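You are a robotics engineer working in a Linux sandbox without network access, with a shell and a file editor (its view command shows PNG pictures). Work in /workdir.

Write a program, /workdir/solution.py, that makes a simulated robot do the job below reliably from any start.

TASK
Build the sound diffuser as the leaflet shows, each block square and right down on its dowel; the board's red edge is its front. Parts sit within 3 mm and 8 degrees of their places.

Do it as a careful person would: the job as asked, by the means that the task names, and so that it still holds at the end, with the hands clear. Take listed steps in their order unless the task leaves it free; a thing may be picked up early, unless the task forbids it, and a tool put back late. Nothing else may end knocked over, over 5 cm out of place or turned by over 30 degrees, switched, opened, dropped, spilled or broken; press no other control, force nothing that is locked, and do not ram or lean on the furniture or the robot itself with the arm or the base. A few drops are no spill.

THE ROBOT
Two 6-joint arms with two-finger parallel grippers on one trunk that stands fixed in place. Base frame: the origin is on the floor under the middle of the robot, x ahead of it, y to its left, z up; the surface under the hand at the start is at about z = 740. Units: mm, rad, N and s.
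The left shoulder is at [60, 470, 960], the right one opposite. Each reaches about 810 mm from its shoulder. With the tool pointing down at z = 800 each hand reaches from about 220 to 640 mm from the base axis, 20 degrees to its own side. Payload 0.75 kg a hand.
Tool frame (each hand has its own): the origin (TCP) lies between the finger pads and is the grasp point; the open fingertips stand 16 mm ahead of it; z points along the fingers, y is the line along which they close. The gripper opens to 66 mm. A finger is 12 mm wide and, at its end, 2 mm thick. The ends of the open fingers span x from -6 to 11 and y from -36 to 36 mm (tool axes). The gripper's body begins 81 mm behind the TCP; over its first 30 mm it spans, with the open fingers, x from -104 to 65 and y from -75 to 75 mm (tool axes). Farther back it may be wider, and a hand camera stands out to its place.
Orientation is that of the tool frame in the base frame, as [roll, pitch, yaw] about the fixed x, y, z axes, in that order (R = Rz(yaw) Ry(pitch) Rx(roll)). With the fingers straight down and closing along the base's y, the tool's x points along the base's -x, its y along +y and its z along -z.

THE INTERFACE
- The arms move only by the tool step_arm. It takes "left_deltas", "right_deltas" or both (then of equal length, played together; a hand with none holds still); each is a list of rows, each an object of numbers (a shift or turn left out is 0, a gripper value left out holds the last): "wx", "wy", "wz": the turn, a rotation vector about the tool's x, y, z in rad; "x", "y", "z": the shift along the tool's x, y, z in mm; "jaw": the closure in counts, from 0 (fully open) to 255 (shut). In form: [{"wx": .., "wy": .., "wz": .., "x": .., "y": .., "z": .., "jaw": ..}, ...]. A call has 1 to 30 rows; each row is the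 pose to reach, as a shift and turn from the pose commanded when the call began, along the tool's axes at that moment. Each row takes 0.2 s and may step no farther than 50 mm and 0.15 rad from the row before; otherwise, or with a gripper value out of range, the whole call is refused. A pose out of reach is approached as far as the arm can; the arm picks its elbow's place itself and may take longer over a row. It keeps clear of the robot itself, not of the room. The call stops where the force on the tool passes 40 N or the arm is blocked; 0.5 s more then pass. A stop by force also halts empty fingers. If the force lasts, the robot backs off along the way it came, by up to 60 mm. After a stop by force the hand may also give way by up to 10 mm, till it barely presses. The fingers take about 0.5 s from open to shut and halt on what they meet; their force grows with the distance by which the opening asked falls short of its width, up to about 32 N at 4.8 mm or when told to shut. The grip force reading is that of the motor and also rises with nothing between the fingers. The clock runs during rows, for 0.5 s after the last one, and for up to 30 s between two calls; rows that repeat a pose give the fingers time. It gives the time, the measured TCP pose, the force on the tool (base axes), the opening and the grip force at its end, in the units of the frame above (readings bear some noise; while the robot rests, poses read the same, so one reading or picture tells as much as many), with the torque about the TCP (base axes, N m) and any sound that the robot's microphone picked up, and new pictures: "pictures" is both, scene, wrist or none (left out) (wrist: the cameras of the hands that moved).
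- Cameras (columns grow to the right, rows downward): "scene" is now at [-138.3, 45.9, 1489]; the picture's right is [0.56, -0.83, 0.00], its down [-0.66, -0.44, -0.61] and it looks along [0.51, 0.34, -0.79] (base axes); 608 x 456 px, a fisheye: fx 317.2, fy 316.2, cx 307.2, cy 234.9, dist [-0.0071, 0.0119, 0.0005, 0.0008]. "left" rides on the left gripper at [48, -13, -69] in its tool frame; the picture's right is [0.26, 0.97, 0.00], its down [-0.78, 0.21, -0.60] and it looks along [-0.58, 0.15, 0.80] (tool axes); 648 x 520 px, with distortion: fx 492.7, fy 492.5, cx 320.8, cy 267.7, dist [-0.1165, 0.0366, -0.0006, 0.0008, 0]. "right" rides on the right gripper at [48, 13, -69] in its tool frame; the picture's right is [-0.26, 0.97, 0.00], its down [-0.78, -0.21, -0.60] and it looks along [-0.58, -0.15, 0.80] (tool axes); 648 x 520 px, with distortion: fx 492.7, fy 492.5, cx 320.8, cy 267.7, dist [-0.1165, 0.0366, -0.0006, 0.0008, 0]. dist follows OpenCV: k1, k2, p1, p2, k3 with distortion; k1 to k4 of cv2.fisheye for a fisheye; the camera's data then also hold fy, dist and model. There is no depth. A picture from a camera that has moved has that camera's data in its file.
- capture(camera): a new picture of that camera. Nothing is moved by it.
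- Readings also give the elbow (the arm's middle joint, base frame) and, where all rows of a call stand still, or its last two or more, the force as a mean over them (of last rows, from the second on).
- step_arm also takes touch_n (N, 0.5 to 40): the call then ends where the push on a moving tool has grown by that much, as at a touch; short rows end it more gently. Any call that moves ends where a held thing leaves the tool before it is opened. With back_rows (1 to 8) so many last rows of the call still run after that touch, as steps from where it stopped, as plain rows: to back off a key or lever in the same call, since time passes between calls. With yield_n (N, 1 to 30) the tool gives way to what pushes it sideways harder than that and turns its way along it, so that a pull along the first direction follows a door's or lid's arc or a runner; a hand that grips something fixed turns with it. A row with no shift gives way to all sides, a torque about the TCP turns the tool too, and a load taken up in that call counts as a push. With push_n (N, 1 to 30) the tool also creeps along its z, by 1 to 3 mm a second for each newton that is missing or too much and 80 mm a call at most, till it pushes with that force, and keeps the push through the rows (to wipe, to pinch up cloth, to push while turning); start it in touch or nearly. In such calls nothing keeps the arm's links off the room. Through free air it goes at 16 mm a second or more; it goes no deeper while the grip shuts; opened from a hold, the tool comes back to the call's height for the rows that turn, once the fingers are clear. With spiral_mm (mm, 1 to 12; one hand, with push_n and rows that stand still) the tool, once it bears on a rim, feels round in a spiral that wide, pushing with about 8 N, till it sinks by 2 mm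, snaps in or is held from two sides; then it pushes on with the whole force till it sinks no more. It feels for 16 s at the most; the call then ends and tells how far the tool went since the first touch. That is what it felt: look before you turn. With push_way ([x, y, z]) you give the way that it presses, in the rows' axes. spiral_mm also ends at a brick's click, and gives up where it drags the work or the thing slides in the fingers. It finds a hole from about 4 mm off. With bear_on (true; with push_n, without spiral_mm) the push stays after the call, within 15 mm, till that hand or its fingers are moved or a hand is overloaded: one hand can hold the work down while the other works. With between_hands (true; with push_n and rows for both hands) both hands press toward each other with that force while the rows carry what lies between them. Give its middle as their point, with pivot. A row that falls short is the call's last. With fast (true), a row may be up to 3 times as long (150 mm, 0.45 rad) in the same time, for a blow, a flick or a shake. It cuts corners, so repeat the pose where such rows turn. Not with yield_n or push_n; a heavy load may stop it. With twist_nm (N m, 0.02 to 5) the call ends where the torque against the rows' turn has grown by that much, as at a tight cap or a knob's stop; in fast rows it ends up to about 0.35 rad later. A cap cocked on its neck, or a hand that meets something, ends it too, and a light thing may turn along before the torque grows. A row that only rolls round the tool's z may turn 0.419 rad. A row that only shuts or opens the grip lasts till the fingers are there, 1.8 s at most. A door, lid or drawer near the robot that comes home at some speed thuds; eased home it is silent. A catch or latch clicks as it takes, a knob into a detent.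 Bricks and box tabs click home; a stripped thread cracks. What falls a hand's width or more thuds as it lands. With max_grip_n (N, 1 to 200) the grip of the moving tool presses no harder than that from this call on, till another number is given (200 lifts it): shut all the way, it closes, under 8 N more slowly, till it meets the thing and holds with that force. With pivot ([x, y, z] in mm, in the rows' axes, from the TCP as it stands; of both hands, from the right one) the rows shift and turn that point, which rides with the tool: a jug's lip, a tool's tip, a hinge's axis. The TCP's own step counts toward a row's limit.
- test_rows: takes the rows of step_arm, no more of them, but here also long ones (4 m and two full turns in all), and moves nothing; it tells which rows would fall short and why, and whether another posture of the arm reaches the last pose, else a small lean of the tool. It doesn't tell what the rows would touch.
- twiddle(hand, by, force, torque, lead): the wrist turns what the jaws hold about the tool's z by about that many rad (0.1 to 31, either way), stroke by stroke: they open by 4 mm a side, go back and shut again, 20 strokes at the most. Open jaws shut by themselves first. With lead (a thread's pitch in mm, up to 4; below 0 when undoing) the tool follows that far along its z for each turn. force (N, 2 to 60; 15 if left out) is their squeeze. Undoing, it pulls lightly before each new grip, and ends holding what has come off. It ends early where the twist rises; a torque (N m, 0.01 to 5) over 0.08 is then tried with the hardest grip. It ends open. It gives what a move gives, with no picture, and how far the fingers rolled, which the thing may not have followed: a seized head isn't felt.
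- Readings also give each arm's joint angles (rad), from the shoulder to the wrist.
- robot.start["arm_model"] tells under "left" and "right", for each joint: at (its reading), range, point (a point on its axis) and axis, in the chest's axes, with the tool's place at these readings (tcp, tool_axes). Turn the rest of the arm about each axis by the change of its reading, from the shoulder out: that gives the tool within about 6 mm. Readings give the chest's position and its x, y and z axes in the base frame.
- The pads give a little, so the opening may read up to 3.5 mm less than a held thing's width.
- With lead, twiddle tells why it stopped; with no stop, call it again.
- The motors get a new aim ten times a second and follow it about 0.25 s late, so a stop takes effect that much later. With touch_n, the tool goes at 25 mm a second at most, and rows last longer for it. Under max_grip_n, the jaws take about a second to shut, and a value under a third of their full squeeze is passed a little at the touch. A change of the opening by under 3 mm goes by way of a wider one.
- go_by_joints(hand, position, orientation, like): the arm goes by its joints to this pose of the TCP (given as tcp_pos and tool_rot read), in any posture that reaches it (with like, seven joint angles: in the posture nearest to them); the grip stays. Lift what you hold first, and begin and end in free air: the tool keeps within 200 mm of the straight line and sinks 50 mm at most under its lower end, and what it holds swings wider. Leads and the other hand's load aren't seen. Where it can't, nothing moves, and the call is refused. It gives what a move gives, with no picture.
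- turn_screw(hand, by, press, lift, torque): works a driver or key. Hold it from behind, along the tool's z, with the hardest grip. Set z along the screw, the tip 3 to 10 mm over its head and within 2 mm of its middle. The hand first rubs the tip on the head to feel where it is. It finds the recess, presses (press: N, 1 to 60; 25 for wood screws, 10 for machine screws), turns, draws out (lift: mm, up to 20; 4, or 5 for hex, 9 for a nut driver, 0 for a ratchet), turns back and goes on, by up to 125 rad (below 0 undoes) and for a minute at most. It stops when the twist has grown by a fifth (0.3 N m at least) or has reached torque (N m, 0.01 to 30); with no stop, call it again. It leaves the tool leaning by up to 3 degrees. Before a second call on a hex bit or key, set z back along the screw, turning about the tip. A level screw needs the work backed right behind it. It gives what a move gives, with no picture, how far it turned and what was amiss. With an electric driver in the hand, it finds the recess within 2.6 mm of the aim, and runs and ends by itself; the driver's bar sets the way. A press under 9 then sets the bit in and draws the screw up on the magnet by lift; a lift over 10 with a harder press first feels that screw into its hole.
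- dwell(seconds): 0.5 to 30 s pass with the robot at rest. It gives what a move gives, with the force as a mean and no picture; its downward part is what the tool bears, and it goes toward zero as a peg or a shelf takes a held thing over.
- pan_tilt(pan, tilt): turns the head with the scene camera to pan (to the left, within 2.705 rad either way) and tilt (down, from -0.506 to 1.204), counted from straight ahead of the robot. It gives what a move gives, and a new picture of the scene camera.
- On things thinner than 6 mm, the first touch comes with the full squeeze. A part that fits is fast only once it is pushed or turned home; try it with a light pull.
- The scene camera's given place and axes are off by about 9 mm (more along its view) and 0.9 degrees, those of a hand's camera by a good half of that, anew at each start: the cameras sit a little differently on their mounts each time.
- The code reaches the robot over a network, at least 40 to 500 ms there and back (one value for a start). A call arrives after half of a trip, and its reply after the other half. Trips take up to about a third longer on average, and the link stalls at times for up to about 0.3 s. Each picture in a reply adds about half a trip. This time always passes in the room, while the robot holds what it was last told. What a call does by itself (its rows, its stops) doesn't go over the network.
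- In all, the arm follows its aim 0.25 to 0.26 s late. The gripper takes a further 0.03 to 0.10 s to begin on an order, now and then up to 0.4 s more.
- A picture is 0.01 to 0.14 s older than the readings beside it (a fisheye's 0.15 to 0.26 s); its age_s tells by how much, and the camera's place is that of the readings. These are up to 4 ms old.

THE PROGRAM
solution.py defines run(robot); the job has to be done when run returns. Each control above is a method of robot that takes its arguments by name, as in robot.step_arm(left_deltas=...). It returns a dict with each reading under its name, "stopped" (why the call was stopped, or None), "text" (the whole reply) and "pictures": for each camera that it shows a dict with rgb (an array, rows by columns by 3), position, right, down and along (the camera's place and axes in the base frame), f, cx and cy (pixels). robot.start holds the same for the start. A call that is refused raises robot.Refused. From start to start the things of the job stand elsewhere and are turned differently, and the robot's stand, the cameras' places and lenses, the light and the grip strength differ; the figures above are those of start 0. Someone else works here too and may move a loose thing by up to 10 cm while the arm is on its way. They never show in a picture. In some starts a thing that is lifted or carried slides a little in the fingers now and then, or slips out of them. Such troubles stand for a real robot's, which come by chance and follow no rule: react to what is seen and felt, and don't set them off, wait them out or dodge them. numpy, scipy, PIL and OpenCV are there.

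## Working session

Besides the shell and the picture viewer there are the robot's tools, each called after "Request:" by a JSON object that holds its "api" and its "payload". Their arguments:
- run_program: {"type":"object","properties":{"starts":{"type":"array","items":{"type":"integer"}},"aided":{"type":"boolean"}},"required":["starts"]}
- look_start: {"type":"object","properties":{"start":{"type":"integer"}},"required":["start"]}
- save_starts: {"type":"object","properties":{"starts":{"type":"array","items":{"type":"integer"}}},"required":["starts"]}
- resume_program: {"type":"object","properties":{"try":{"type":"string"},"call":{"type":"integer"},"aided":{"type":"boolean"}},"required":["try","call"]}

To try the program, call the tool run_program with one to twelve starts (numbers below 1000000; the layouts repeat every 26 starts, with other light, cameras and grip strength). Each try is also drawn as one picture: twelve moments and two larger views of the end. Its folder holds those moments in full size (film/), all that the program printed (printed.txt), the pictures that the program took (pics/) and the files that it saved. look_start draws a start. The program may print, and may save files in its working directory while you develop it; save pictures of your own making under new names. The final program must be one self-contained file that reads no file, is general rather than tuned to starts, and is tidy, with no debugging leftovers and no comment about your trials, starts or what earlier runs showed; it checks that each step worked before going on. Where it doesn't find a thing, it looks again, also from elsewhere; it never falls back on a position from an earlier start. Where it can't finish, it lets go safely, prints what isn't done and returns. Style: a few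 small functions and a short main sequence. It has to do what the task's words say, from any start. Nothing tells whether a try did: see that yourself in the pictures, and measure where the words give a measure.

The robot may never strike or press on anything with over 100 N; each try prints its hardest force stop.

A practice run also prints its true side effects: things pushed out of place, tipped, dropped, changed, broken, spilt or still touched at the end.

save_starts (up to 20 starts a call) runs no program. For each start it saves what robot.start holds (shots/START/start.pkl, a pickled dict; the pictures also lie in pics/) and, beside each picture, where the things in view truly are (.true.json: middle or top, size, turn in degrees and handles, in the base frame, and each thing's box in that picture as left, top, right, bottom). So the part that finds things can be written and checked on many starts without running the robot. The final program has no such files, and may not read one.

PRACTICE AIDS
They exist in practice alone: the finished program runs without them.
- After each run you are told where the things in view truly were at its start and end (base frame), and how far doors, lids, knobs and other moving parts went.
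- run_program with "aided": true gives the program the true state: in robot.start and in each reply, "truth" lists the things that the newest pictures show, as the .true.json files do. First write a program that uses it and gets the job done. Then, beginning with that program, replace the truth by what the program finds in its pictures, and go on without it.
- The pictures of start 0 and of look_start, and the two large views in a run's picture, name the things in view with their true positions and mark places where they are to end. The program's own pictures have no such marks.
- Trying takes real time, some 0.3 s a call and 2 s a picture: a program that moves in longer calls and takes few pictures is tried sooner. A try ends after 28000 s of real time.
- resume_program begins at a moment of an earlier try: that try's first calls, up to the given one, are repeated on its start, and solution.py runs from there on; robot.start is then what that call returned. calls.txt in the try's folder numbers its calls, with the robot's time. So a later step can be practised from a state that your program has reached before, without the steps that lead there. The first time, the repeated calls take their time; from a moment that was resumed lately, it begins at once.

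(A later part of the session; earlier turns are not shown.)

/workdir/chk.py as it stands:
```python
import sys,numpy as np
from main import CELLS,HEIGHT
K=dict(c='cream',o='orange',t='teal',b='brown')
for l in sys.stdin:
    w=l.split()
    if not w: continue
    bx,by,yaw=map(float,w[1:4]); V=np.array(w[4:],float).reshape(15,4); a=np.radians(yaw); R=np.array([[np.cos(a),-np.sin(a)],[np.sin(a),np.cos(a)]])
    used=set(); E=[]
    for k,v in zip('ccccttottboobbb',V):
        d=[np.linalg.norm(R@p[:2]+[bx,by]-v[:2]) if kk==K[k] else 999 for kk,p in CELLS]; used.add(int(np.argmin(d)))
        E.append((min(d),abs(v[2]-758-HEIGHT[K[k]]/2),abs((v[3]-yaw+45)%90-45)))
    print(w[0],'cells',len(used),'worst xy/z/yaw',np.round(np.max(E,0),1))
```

View /workdir/runs/033_start353/film.png

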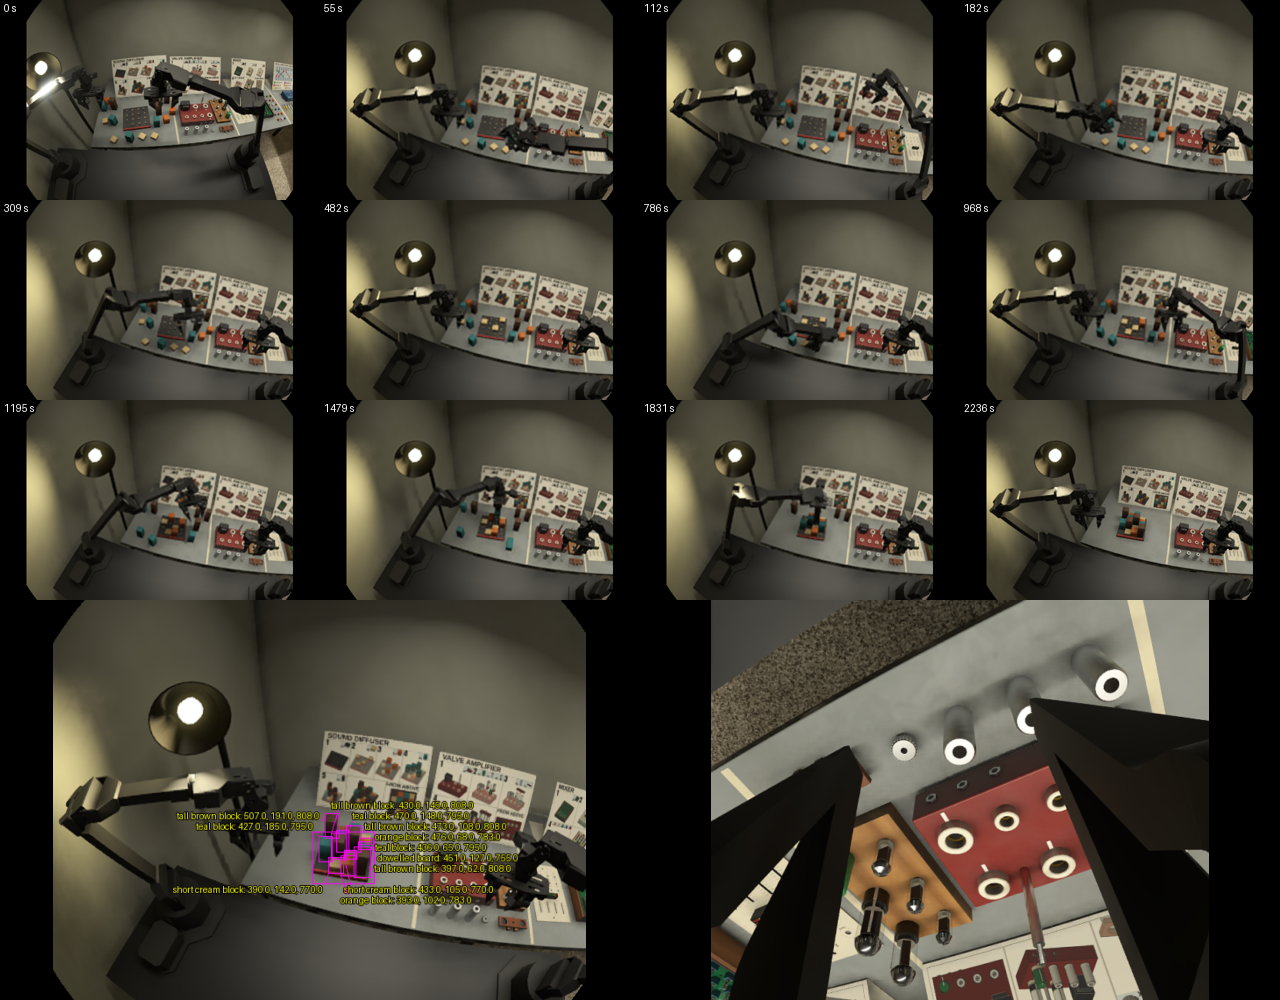

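Request:
{"api": "run_program", "payload": {"starts": [359,360,362,363,364,365,373,374]}}

```text
start 359: the program ran to its end; ended at 1829 s after 978 calls; force stops 0; side effects: none; picture: runs/034_start359/film.png
truly, at the start (base frame, mm): dowelled board middle [538.0, 120.0, 755.0], turned -88.0 degrees; short cream block middle [402.0, 284.0, 752.0], turned 70.0 degrees; short cream block middle [395.0, -4.0, 752.0], turned -118.0 degrees; short cream block middle [371.0, -95.0, 752.0], turned -50.0 degrees; short cream block middle [467.0, 325.0, 752.0], turned -107.0 degrees; teal block middle [348.0, 190.0, 777.0], turned -87.0 degrees; teal block middle [359.0, 110.0, 777.0], turned -66.0 degrees; orange block middle [465.0, -32.0, 765.0], turned -105.0 degrees; teal block middle [585.0, 377.0, 777.0], turned -83.0 degrees; teal block middle [509.0, 258.0, 777.0], turned -115.0 degrees; tall brown block middle [539.0, -29.0, 790.0], turned -99.0 degrees; orange block middle [479.0, -102.0, 765.0], turned -108.0 degrees; orange block middle [667.0, 367.0, 765.0], turned 47.0 degrees; tall brown block middle [656.0, 279.0, 790.0], turned -48.0 degrees; tall brown block middle [671.0, -16.0, 790.0], turned -93.0 degrees; tall brown block middle [657.0, -104.0, 790.0], turned -66.0 degrees
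truly, at the end (base frame, mm): dowelled board middle [541.0, 118.0, 755.0], turned -87.0 degrees; short cream block middle [522.0, 97.0, 770.0], turned 93.0 degrees; short cream block middle [559.0, 179.0, 770.0], turned -178.0 degrees; short cream block middle [604.0, 61.0, 770.0], turned 2.0 degrees; short cream block middle [481.0, 135.0, 770.0], turned -88.0 degrees; teal block middle [519.0, 178.0, 795.0], turned -87.0 degrees; teal block middle [524.0, 58.0, 795.0], turned 3.0 degrees; orange block middle [564.0, 59.0, 783.0], turned -87.0 degrees; teal block middle [561.0, 139.0, 795.0], turned 3.0 degrees; teal block middle [602.0, 101.0, 795.0], turned -177.0 degrees; tall brown block middle [599.0, 181.0, 808.0], turned -87.0 degrees; orange block middle [600.0, 141.0, 783.0], turned -88.0 degrees; orange block middle [482.0, 96.0, 783.0], turned -87.0 degrees; tall brown block middle [562.0, 99.0, 808.0], turned 3.0 degrees; tall brown block middle [520.0, 138.0, 808.0], turned -87.0 degrees; tall brown block middle [484.0, 56.0, 808.0], turned 93.0 degrees

start 360: the program ran to its end; ended at 1731 s after 996 calls; force stops 0; side effects: none; picture: runs/034_start360/film.png
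truly, at the start (base frame, mm): dowelled board middle [521.0, 133.0, 755.0], turned -90.0 degrees; short cream block middle [293.0, 201.0, 752.0], turned -39.0 degrees; short cream block middle [366.0, 121.0, 752.0], turned -113.0 degrees; short cream block middle [324.0, -127.0, 752.0], turned -94.0 degrees; short cream block middle [390.0, 340.0, 752.0], turned -119.0 degrees; teal block middle [427.0, 275.0, 777.0], turned -84.0 degrees; teal block middle [371.0, 47.0, 777.0], turned -103.0 degrees; orange block middle [393.0, -34.0, 765.0], turned -77.0 degrees; teal block middle [537.0, 364.0, 777.0], turned -64.0 degrees; teal block middle [380.0, 196.0, 777.0], turned -106.0 degrees; tall brown block middle [499.0, -4.0, 790.0], turned -87.0 degrees; orange block middle [501.0, -128.0, 765.0], turned -78.0 degrees; orange block middle [614.0, 350.0, 765.0], turned 6.0 degrees; tall brown block middle [569.0, 273.0, 790.0], turned -65.0 degrees; tall brown block middle [628.0, -7.0, 790.0], turned -70.0 degrees; tall brown block middle [564.0, -77.0, 790.0], turned -99.0 degrees
truly, at the end (base frame, mm): dowelled board middle [520.0, 132.0, 755.0], turned -90.0 degrees; short cream block middle [500.0, 112.0, 770.0], turned 0.0 degrees; short cream block middle [541.0, 192.0, 770.0], turned 0.0 degrees; short cream block middle [580.0, 72.0, 770.0], turned -90.0 degrees; short cream block middle [461.0, 152.0, 770.0], turned -1.0 degrees; teal block middle [500.0, 72.0, 795.0], turned 0.0 degrees; teal block middle [580.0, 111.0, 795.0], turned -90.0 degrees; orange block middle [540.0, 72.0, 783.0], turned 0.0 degrees; teal block middle [501.0, 192.0, 795.0], turned -1.0 degrees; teal block middle [540.0, 152.0, 795.0], turned -91.0 degrees; tall brown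 block middle [540.0, 112.0, 808.0], turned 0.0 degrees; orange block middle [460.0, 112.0, 783.0], turned 179.0 degrees; orange block middle [580.0, 152.0, 783.0], turned -1.0 degrees; tall brown block middle [581.0, 191.0, 808.0], turned -90.0 degrees; tall brown block middle [501.0, 152.0, 808.0], turned 0.0 degrees; tall brown block middle [460.0, 72.0, 808.0], turned -91.0 degrees

start 362: the program ran to its end; ended at 1933 s after 958 calls; force stops 0; side effects: none; picture: runs/034_start362/film.png
truly, at the start (base frame, mm): dowelled board middle [562.0, 138.0, 755.0], turned -92.0 degrees; short cream block middle [342.0, 226.0, 752.0], turned 64.0 degrees; short cream block middle [409.0, 81.0, 752.0], turned -93.0 degrees; short cream block middle [344.0, -32.0, 752.0], turned -96.0 degrees; short cream block middle [370.0, 333.0, 752.0], turned -133.0 degrees; teal block middle [425.0, 189.0, 777.0], turned -94.0 degrees; teal block middle [347.0, 71.0, 777.0], turned -74.0 degrees; orange block middle [486.0, 2.0, 765.0], turned -2.0 degrees; teal block middle [559.0, 343.0, 777.0], turned -90.0 degrees; teal block middle [450.0, 282.0, 777.0], turned -76.0 degrees; tall brown block middle [563.0, 0.0, 790.0], turned -96.0 degrees; orange block middle [460.0, -124.0, 765.0], turned -92.0 degrees; orange block middle [620.0, 336.0, 765.0], turned -84.0 degrees; tall brown block middle [625.0, 281.0, 790.0], turned -90.0 degrees; tall brown block middle [621.0, -6.0, 790.0], turned -84.0 degrees; tall brown block middle [612.0, -119.0, 790.0], turned -91.0 degrees
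truly, at the end (base frame, mm): dowelled board middle [556.0, 141.0, 755.0], turned -91.0 degrees; short cream block middle [535.0, 122.0, 770.0], turned 89.0 degrees; short cream block middle [496.0, 163.0, 770.0], turned -2.0 degrees; short cream block middle [614.0, 80.0, 770.0], turned -91.0 degrees; short cream block middle [577.0, 201.0, 770.0], turned -92.0 degrees; teal block middle [534.0, 82.0, 795.0], turned -91.0 degrees; teal block middle [576.0, 161.0, 795.0], turned -2.0 degrees; orange block middle [616.0, 160.0, 783.0], turned 88.0 degrees; teal block middle [615.0, 120.0, 795.0], turned 178.0 degrees; teal block middle [537.0, 202.0, 795.0], turned -92.0 degrees; tall brown block middle [575.0, 121.0, 808.0], turned -1.0 degrees; orange block middle [575.0, 81.0, 783.0], turned -91.0 degrees; orange block middle [495.0, 123.0, 783.0], turned -1.0 degrees; tall brown block middle [617.0, 200.0, 808.0], turned -2.0 degrees; tall brown block middle [536.0, 162.0, 808.0], turned -92.0 degrees; tall brown block middle [494.0, 83.0, 808.0], turned -2.0 degrees

start 363: the program ran to its end; ended at 2756 s after 1475 calls; force stops 0; side effects: none; picture: runs/034_start363/film.png
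truly, at the start (base frame, mm): dowelled board middle [476.0, 137.0, 755.0], turned 86.0 degrees; short cream block middle [392.0, 289.0, 752.0], turned -119.0 degrees; short cream block middle [407.0, -11.0, 752.0], turned -113.0 degrees; short cream block middle [337.0, -59.0, 752.0], turned -78.0 degrees; short cream block middle [481.0, 344.0, 752.0], turned -93.0 degrees; teal block middle [476.0, 277.0, 777.0], turned -40.0 degrees; teal block middle [481.0, -2.0, 777.0], turned -108.0 degrees; orange block middle [448.0, -116.0, 765.0], turned -164.0 degrees; teal block middle [562.0, 342.0, 777.0], turned -85.0 degrees; teal block middle [611.0, 185.0, 777.0], turned -100.0 degrees; tall brown block middle [552.0, -19.0, 790.0], turned -106.0 degrees; orange block middle [559.0, -110.0, 765.0], turned -81.0 degrees; orange block middle [619.0, 379.0, 765.0], turned -86.0 degrees; tall brown block middle [612.0, 277.0, 790.0], turned -86.0 degrees; tall brown block middle [614.0, -16.0, 790.0], turned -81.0 degrees; tall brown block middle [614.0, -176.0, 790.0], turned -84.0 degrees
truly, at the end (base frame, mm): dowelled board middle [474.0, 140.0, 755.0], turned 86.0 degrees; short cream block middle [495.0, 158.0, 770.0], turned -94.0 degrees; short cream block middle [533.0, 115.0, 770.0], turned -94.0 degrees; short cream block middle [450.0, 81.0, 770.0], turned -94.0 degrees; short cream block middle [419.0, 204.0, 770.0], turned 176.0 degrees; teal block middle [453.0, 121.0, 795.0], turned -4.0 degrees; teal block middle [416.0, 164.0, 795.0], turned -94.0 degrees; orange block middle [535.0, 155.0, 783.0], turned -94.0 degrees; teal block middle [490.0, 78.0, 795.0], turned 176.0 degrees; teal block middle [498.0, 198.0, 795.0], turned -94.0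 degrees; tall brown block middle [538.0, 195.0, 808.0], turned -94.0 degrees; orange block middle [413.0, 124.0, 783.0], turned -4.0 degrees; orange block middle [459.0, 201.0, 783.0], turned 176.0 degrees; tall brown block middle [493.0, 118.0, 808.0], turned -4.0 degrees; tall brown block middle [455.0, 161.0, 808.0], turned -94.0 degrees; tall brown block middle [410.0, 84.0, 808.0], turned -4.0 degrees
Taking stock again: the orange block hangs by its edge.
Taking stock again: the teal block hangs by its edge.
Taking stock again: the left arm: stopped in row 10 (left hand): the held thing left the tool; the commanded pose is now the measured one.
Taking stock again: the brown block hangs by its edge.

start 364: the program ran to its end; ended at 2579 s after 1395 calls; force stops 0; side effects: none; picture: runs/034_start364/film.png
truly, at the start (base frame, mm): dowelled board middle [552.0, 134.0, 755.0], turned -87.0 degrees; short cream block middle [404.0, 267.0, 752.0], turned 38.0 degrees; short cream block middle [360.0, -19.0, 752.0], turned -31.0 degrees; short cream block middle [353.0, -86.0, 752.0], turned -87.0 degrees; short cream block middle [426.0, 342.0, 752.0], turned -115.0 degrees; teal block middle [475.0, 273.0, 777.0], turned -75.0 degrees; teal block middle [383.0, 84.0, 777.0], turned -94.0 degrees; orange block middle [474.0, -31.0, 765.0], turned -119.0 degrees; teal block middle [591.0, 336.0, 777.0], turned -122.0 degrees; teal block middle [540.0, 273.0, 777.0], turned -89.0 degrees; tall brown block middle [554.0, -14.0, 790.0], turned -73.0 degrees; orange block middle [437.0, -109.0, 765.0], turned -95.0 degrees; orange block middle [699.0, 375.0, 765.0], turned -132.0 degrees; tall brown block middle [683.0, 271.0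, 790.0], turned 33.0 degrees; tall brown block middle [614.0, -20.0, 790.0], turned -82.0 degrees; tall brown block middle [619.0, -140.0, 790.0], turned -94.0 degrees
truly, at the end (base frame, mm): dowelled board middle [548.0, 135.0, 755.0], turned -88.0 degrees; short cream block middle [529.0, 114.0, 770.0], turned 3.0 degrees; short cream block middle [611.0, 78.0, 770.0], turned 2.0 degrees; short cream block middle [488.0, 153.0, 770.0], turned -178.0 degrees; short cream block middle [566.0, 196.0, 770.0], turned -88.0 degrees; teal block middle [531.0, 75.0, 795.0], turned -88.0 degrees; teal block middle [609.0, 118.0, 795.0], turned -88.0 degrees; orange block middle [608.0, 158.0, 783.0], turned -88.0 degrees; teal block middle [526.0, 195.0, 795.0], turned -178.0 degrees; teal block middle [567.0, 156.0, 795.0], turned -88.0 degrees; tall brown block middle [606.0, 198.0, 808.0], turned 2.0 degrees; orange block middle [571.0, 76.0, 783.0], turned -88.0 degrees; orange block middle [489.0, 113.0, 783.0], turned -178.0 degrees; tall brown block middle [569.0, 116.0, 808.0], turned 92.0 degrees; tall brown block middle [527.0, 155.0, 808.0], turned -177.0 degrees; tall brown block middle [491.0, 73.0, 808.0], turned 2.0 degrees
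Taking stock again: the cream block slipped out.
Taking stock again: the left arm: stopped in row 1 (left hand): the held thing left the tool; the commanded pose is now the measured one.
Taking stock again: the left arm: stopped in row 12 (left hand): the held thing left the tool; the commanded pose is now the measured one.
Taking stock again: the left arm: stopped in row 14 (left hand): the held thing left the tool; the commanded pose is now the measured one.

start 365: the program ran to its end; ended at 2364 s after 1076 calls; force stops 0; side effects: none; picture: runs/034_start365/film.png
truly, at the start (base frame, mm): dowelled board middle [542.0, 142.0, 755.0], turned -93.0 degrees; short cream block middle [353.0, 234.0, 752.0], turned -5.0 degrees; short cream block middle [381.0, 55.0, 752.0], turned 137.0 degrees; short cream block middle [360.0, -29.0, 752.0], turned -70.0 degrees; short cream block middle [417.0, 329.0, 752.0], turned -125.0 degrees; teal block middle [396.0, 149.0, 777.0], turned -55.0 degrees; teal block middle [463.0, -6.0, 777.0], turned 98.0 degrees; orange block middle [470.0, -87.0, 765.0], turned -84.0 degrees; teal block middle [557.0, 339.0, 777.0], turned -88.0 degrees; teal block middle [483.0, 287.0, 777.0], turned -87.0 degrees; tall brown block middle [533.0, -27.0, 790.0], turned -90.0 degrees; orange block middle [545.0, -91.0, 765.0], turned -71.0 degrees; orange block middle [623.0, 366.0, 765.0], turned 154.0 degrees; tall brown block middle [664.0, 300.0, 790.0], turned -27.0 degrees; tall brown block middle [639.0, 10.0, 790.0], turned -80.0 degrees; tall brown block middle [630.0, -84.0, 790.0], turned -75.0 degrees
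truly, at the end (base frame, mm): dowelled board middle [539.0, 143.0, 755.0], turned -93.0 degrees; short cream block middle [562.0, 202.0, 770.0], turned -4.0 degrees; short cream block middle [518.0, 125.0, 770.0], turned 177.0 degrees; short cream block middle [596.0, 80.0, 770.0], turned -3.0 degrees; short cream block middle [480.0, 167.0, 770.0], turned -93.0 degrees; teal block middle [516.0, 85.0, 795.0], turned -3.0 degrees; teal block middle [598.0, 120.0, 795.0], turned 87.0 degrees; orange block middle [556.0, 83.0, 783.0], turned -3.0 degrees; teal block middle [522.0, 204.0, 795.0], turned 177.0 degrees; teal block middle [560.0, 162.0, 795.0], turned -94.0 degrees; tall brown block middle [602.0, 200.0, 808.0], turned -3.0 degrees; orange block middle [600.0, 160.0, 783.0], turned 87.0 degrees; orange block middle [478.0, 127.0, 783.0], turned 84.0 degrees; tall brown block middle [558.0, 122.0, 808.0], turned -3.0 degrees; tall brown block middle [520.0, 165.0, 808.0], turned 87.0 degrees; tall brown block middle [476.0, 87.0, 808.0], turned -2.0 degrees
Taking stock again: the orange block is not where it was.

start 373: the program ran to its end; ended at 1860 s after 981 calls; force stops 0; side effects: none; picture: runs/034_start373/film.png
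truly, at the start (base frame, mm): dowelled board middle [491.0, 116.0, 755.0], turned -90.0 degrees; short cream block middle [308.0, 287.0, 752.0], turned 33.0 degrees; short cream block middle [345.0, -15.0, 752.0], turned 159.0 degrees; short cream block middle [280.0, -134.0, 752.0], turned -11.0 degrees; short cream block middle [295.0, 213.0, 752.0], turned -70.0 degrees; teal block middle [410.0, 248.0, 777.0], turned -81.0 degrees; teal block middle [449.0, -25.0, 777.0], turned -162.0 degrees; orange block middle [411.0, -124.0, 765.0], turned -87.0 degrees; teal block middle [556.0, 259.0, 777.0], turned -93.0 degrees; teal block middle [481.0, 280.0, 777.0], turned -109.0 degrees; tall brown block middle [513.0, -16.0, 790.0], turned -93.0 degrees; orange block middle [529.0, -124.0, 765.0], turned -114.0 degrees; orange block middle [613.0, 310.0, 765.0], turned -179.0 degrees; tall brown block middle [624.0, 234.0, 790.0], turned -122.0 degrees; tall brown block middle [598.0, -31.0, 790.0], turned -109.0 degrees; tall brown block middle [600.0, -112.0, 790.0], turned 126.0 degrees
truly, at the end (base frame, mm): dowelled board middle [487.0, 116.0, 755.0], turned -90.0 degrees; short cream block middle [428.0, 136.0, 770.0], turned 90.0 degrees; short cream block middle [468.0, 96.0, 770.0], turned -180.0 degrees; short cream block middle [548.0, 56.0, 770.0], turned 0.0 degrees; short cream block middle [508.0, 176.0, 770.0], turned 0.0 degrees; teal block middle [548.0, 96.0, 795.0], turned -90.0 degrees; teal block middle [508.0, 136.0, 795.0], turned -90.0 degrees; orange block middle [548.0, 136.0, 783.0], turned -91.0 degrees; teal block middle [468.0, 176.0, 795.0], turned 180.0 degrees; teal block middle [468.0, 56.0, 795.0], turned 179.0 degrees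; tall brown block middle [548.0, 176.0, 808.0], turned -90.0 degrees; orange block middle [427.0, 96.0, 783.0], turned -90.0 degrees; orange block middle [508.0, 56.0, 783.0], turned -180.0 degrees; tall brown block middle [507.0, 96.0, 808.0], turned -90.0 degrees; tall brown block middle [468.0, 136.0, 808.0], turned 180.0 degrees; tall brown block middle [427.0, 56.0, 808.0], turned -180.0 degrees
Taking stock again: the cream block is not where it was.

start 374: the program ran to its end; ended at 1956 s after 896 calls; force stops 0; side effects: none; picture: runs/034_start374/film.png
truly, at the start (base frame, mm): dowelled board middle [526.0, 124.0, 755.0], turned -87.0 degrees; short cream block middle [386.0, 266.0, 752.0], turned -93.0 degrees; short cream block middle [373.0, 19.0, 752.0], turned 50.0 degrees; short cream block middle [401.0, -91.0, 752.0], turned 54.0 degrees; short cream block middle [473.0, 335.0, 752.0], turned -73.0 degrees; teal block middle [443.0, 275.0, 777.0], turned -93.0 degrees; teal block middle [454.0, -19.0, 777.0], turned -111.0 degrees; orange block middle [470.0, -116.0, 765.0], turned -102.0 degrees; teal block middle [541.0, 337.0, 777.0], turned -84.0 degrees; teal block middle [543.0, 262.0, 777.0], turned 20.0 degrees; tall brown block middle [527.0, -24.0, 790.0], turned -124.0 degrees; orange block middle [551.0, -119.0, 765.0], turned -65.0 degrees; orange block middle [623.0, 347.0, 765.0], turned -79.0 degrees; tall brown block middle [632.0, 280.0, 790.0], turned -124.0 degrees; tall brown block middle [627.0, -7.0, 790.0], turned -86.0 degrees; tall brown block middle [617.0, -85.0, 790.0], turned -85.0 degrees
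truly, at the end (base frame, mm): dowelled board middle [522.0, 125.0, 755.0], turned -86.0 degrees; short cream block middle [539.0, 186.0, 770.0], turned -87.0 degrees; short cream block middle [504.0, 104.0, 770.0], turned 94.0 degrees; short cream block middle [586.0, 69.0, 770.0], turned 4.0 degrees; short cream block middle [461.0, 141.0, 770.0], turned -86.0 degrees; teal block middle [506.0, 64.0, 795.0], turned -86.0 degrees; teal block middle [583.0, 110.0, 795.0], turned -86.0 degrees; orange block middle [546.0, 67.0, 783.0], turned -87.0 degrees; teal block middle [499.0, 184.0, 795.0], turned -176.0 degrees; teal block middle [541.0, 147.0, 795.0], turned 4.0 degrees; tall brown block middle [578.0, 189.0, 808.0], turned -86.0 degrees; orange block middle [464.0, 101.0, 783.0], turned 4.0 degrees; orange block middle [581.0, 149.0, 783.0], turned 4.0 degrees; tall brown block middle [544.0, 107.0, 808.0], turned -176.0 degrees; tall brown block middle [501.0, 144.0, 808.0], turned -86.0 degrees; tall brown block middle [466.0, 62.0, 808.0], turned -86.0 degrees
```

```bash
cd /workdir; python3 chk.py <<'E'
359 541 118 -87 522 97 770 93 559 179 770 -178 604 61 770 2 481 135 770 -88 519 178 795 -87 524 58 795 3 564 59 783 -87 561 139 795 3 602 101 795 -177 599 181 808 -87 600 141 783 -88 482 96 783 -87 562 99 808 3 520 138 808 -87 484 56 808 93
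360 520 132 -90 500 112 770 0 541 192 770 0 580 72 770 -90 461 152 770 -1 500 72 795 0 580 111 795 -90 540 72 783 0 501 192 795 -1 540 152 795 -91 540 112 808 0 460 112 783 179 580 152 783 -1 581 191 808 -90 501 152 808 0 460 72 808 -91
362 556 141 -91 535 122 770 89 496 163 770 -2 614 80 770 -91 577 201 770 -92 534 82 795 -91 576 161 795 -2 616 160 783 88 615 120 795 178 537 202 795 -92 575 121 808 -1 575 81 783 -91 495 123 783 -1 617 200 808 -2 536 162 808 -92 494 83 808 -2
363 474 140 86 495 158 770 -94 533 115 770 -94 450 81 770 -94 419 204 770 176 453 121 795 -4 416 164 795 -94 535 155 783 -94 490 78 795 176 498 198 795 -94 538 195 808 -94 413 124 783 -4 459 201 783 176 493 118 808 -4 455 161 808 -94 410 84 808 -4
364 548 135 -88 529 114 770 3 611 78 770 2 488 153 770 -178 566 196 770 -88 531 75 795 -88 609 118 795 -88 608 158 783 -88 526 195 795 -178 567 156 795 -88 606 198 808 2 571 76 783 -88 489 113 783 -178 569 116 808 92 527 155 808 -177 491 73 808 2
365 539 143 -93 562 202 770 -4 518 125 770 177 596 80 770 -3 480 167 770 -93 516 85 795 -3 598 120 795 87 556 83 783 -3 522 204 795 177 560 162 795 -94 602 200 808 -3 600 160 783 87 478 127 783 84 558 122 808 -3 520 165 808 87 476 87 808 -2
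373 487 116 -90 428 136 770 90 468 96 770 -180 548 56 770 0 508 176 770 0 548 96 795 -90 508 136 795 -90 548 136 783 -91 468 176 795 180 468 56 795 179 548 176 808 -90 427 96 783 -90 508 56 783 -180 507 96 808 -90 468 136 808 180 427 56 808 -180
374 522 125 -86 539 186 770 -87 504 104 770 94 586 69 770 4 461 141 770 -86 506 64 795 -86 583 110 795 -86 546 67 783 -87 499 184 795 -176 541 147 795 4 578 189 808 -86 464 101 783 4 581 149 783 4 544 107 808 -176 501 144 808 -86 466 62 808 -86
E
cmp solution.py final_033.py && echo same
```

```text
359 cells 15 worst xy/z/yaw [1.6 0.5 1. ]
360 cells 15 worst xy/z/yaw [1.4 0.5 1. ]
362 cells 15 worst xy/z/yaw [1.3 0.5 1. ]
363 cells 15 worst xy/z/yaw [1.  0.5 0. ]
364 cells 15 worst xy/z/yaw [1.3 0.5 1. ]
365 cells 15 worst xy/z/yaw [1.  0.5 3. ]
373 cells 15 worst xy/z/yaw [1.  0.5 1. ]
374 cells 15 worst xy/z/yaw [1.3 0.5 1. ]
same
```

View /workdir/runs/034_start364/film.png

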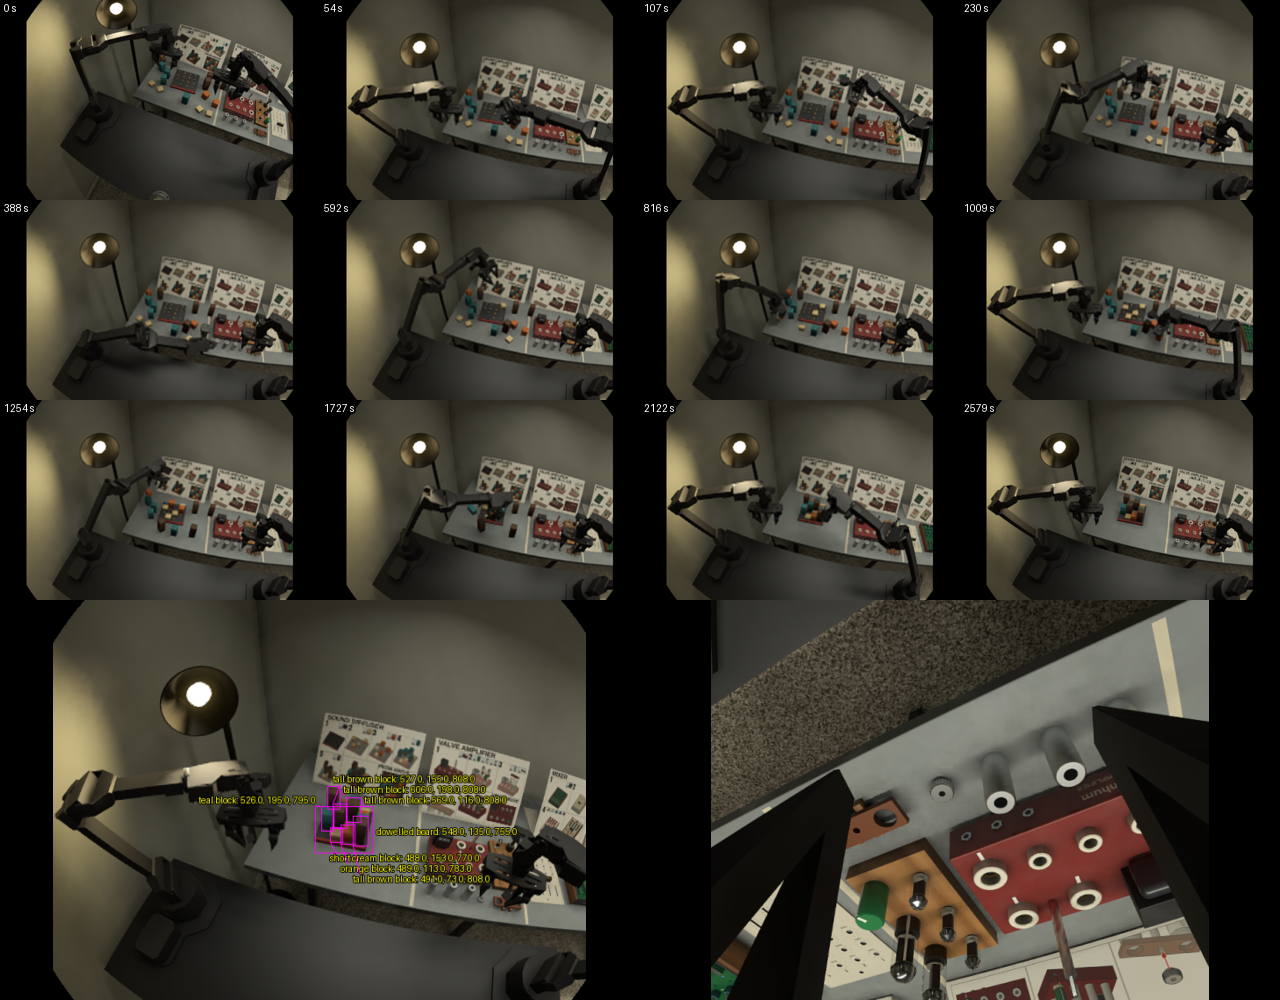

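Request:
{"api": "run_program", "payload": {"starts": [361]}}

```text
start 361: the program ran to its end; ended at 1766 s after 1007 calls; force stops 0; side effects: none; picture: runs/035_start361/film.png
truly, at the start (base frame, mm): dowelled board middle [530.0, 130.0, 755.0], turned -90.0 degrees; short cream block middle [406.0, 287.0, 752.0], turned -99.0 degrees; short cream block middle [356.0, 9.0, 752.0], turned -120.0 degrees; short cream block middle [393.0, -72.0, 752.0], turned -107.0 degrees; short cream block middle [523.0, 331.0, 752.0], turned -95.0 degrees; teal block middle [385.0, 193.0, 777.0], turned -78.0 degrees; teal block middle [385.0, 120.0, 777.0], turned 161.0 degrees; orange block middle [449.0, -7.0, 765.0], turned -80.0 degrees; teal block middle [582.0, 376.0, 777.0], turned -84.0 degrees; teal block middle [561.0, 266.0, 777.0], turned -99.0 degrees; tall brown block middle [511.0, 0.0, 790.0], turned -163.0 degrees; orange block middle [534.0, -97.0, 765.0], turned -49.0 degrees; orange block middle [647.0, 354.0, 765.0], turned -163.0 degrees; tall brown block middle [660.0, 259.0, 790.0], turned -32.0 degrees; tall brown block middle [698.0, 89.0, 790.0], turned -97.0 degrees; tall brown block middle [643.0, -80.0, 790.0], turned -82.0 degrees
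truly, at the end (base frame, mm): dowelled board middle [525.0, 132.0, 755.0], turned -89.0 degrees; short cream block middle [544.0, 192.0, 770.0], turned -89.0 degrees; short cream block middle [506.0, 112.0, 770.0], turned -89.0 degrees; short cream block middle [586.0, 73.0, 770.0], turned -180.0 degrees; short cream block middle [465.0, 151.0, 770.0], turned 91.0 degrees; teal block middle [506.0, 72.0, 795.0], turned -89.0 degrees; teal block middle [586.0, 113.0, 795.0], turned -179.0 degrees; orange block middle [546.0, 72.0, 783.0], turned -179.0 degrees; teal block middle [505.0, 192.0, 795.0], turned -179.0 degrees; teal block middle [545.0, 152.0, 795.0], turned -89.0 degrees; tall brown block middle [466.0, 71.0, 808.0], turned -90.0 degrees; orange block middle [466.0, 111.0, 783.0], turned 1.0 degrees; orange block middle [585.0, 153.0, 783.0], turned -179.0 degrees; tall brown block middle [584.0, 193.0, 808.0], turned 0.0 degrees; tall brown block middle [545.0, 112.0, 808.0], turned 1.0 degrees; tall brown block middle [505.0, 152.0, 808.0], turned 91.0 degrees
Taking stock again: the teal block is not where it was.
```

```bash
cd /workdir; python3 chk.py <<'E'
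361 525 132 -89 544 192 770 -89 506 112 770 -89 586 73 770 -180 465 151 770 91 506 72 795 -89 586 113 795 -179 546 72 783 -179 505 192 795 -179 545 152 795 -89 466 71 808 -90 466 111 783 1 585 153 783 -179 584 193 808 0 545 112 808 1 505 152 808 91
E
```

```text
361 cells 15 worst xy/z/yaw [1.1 0.5 1. ]
```

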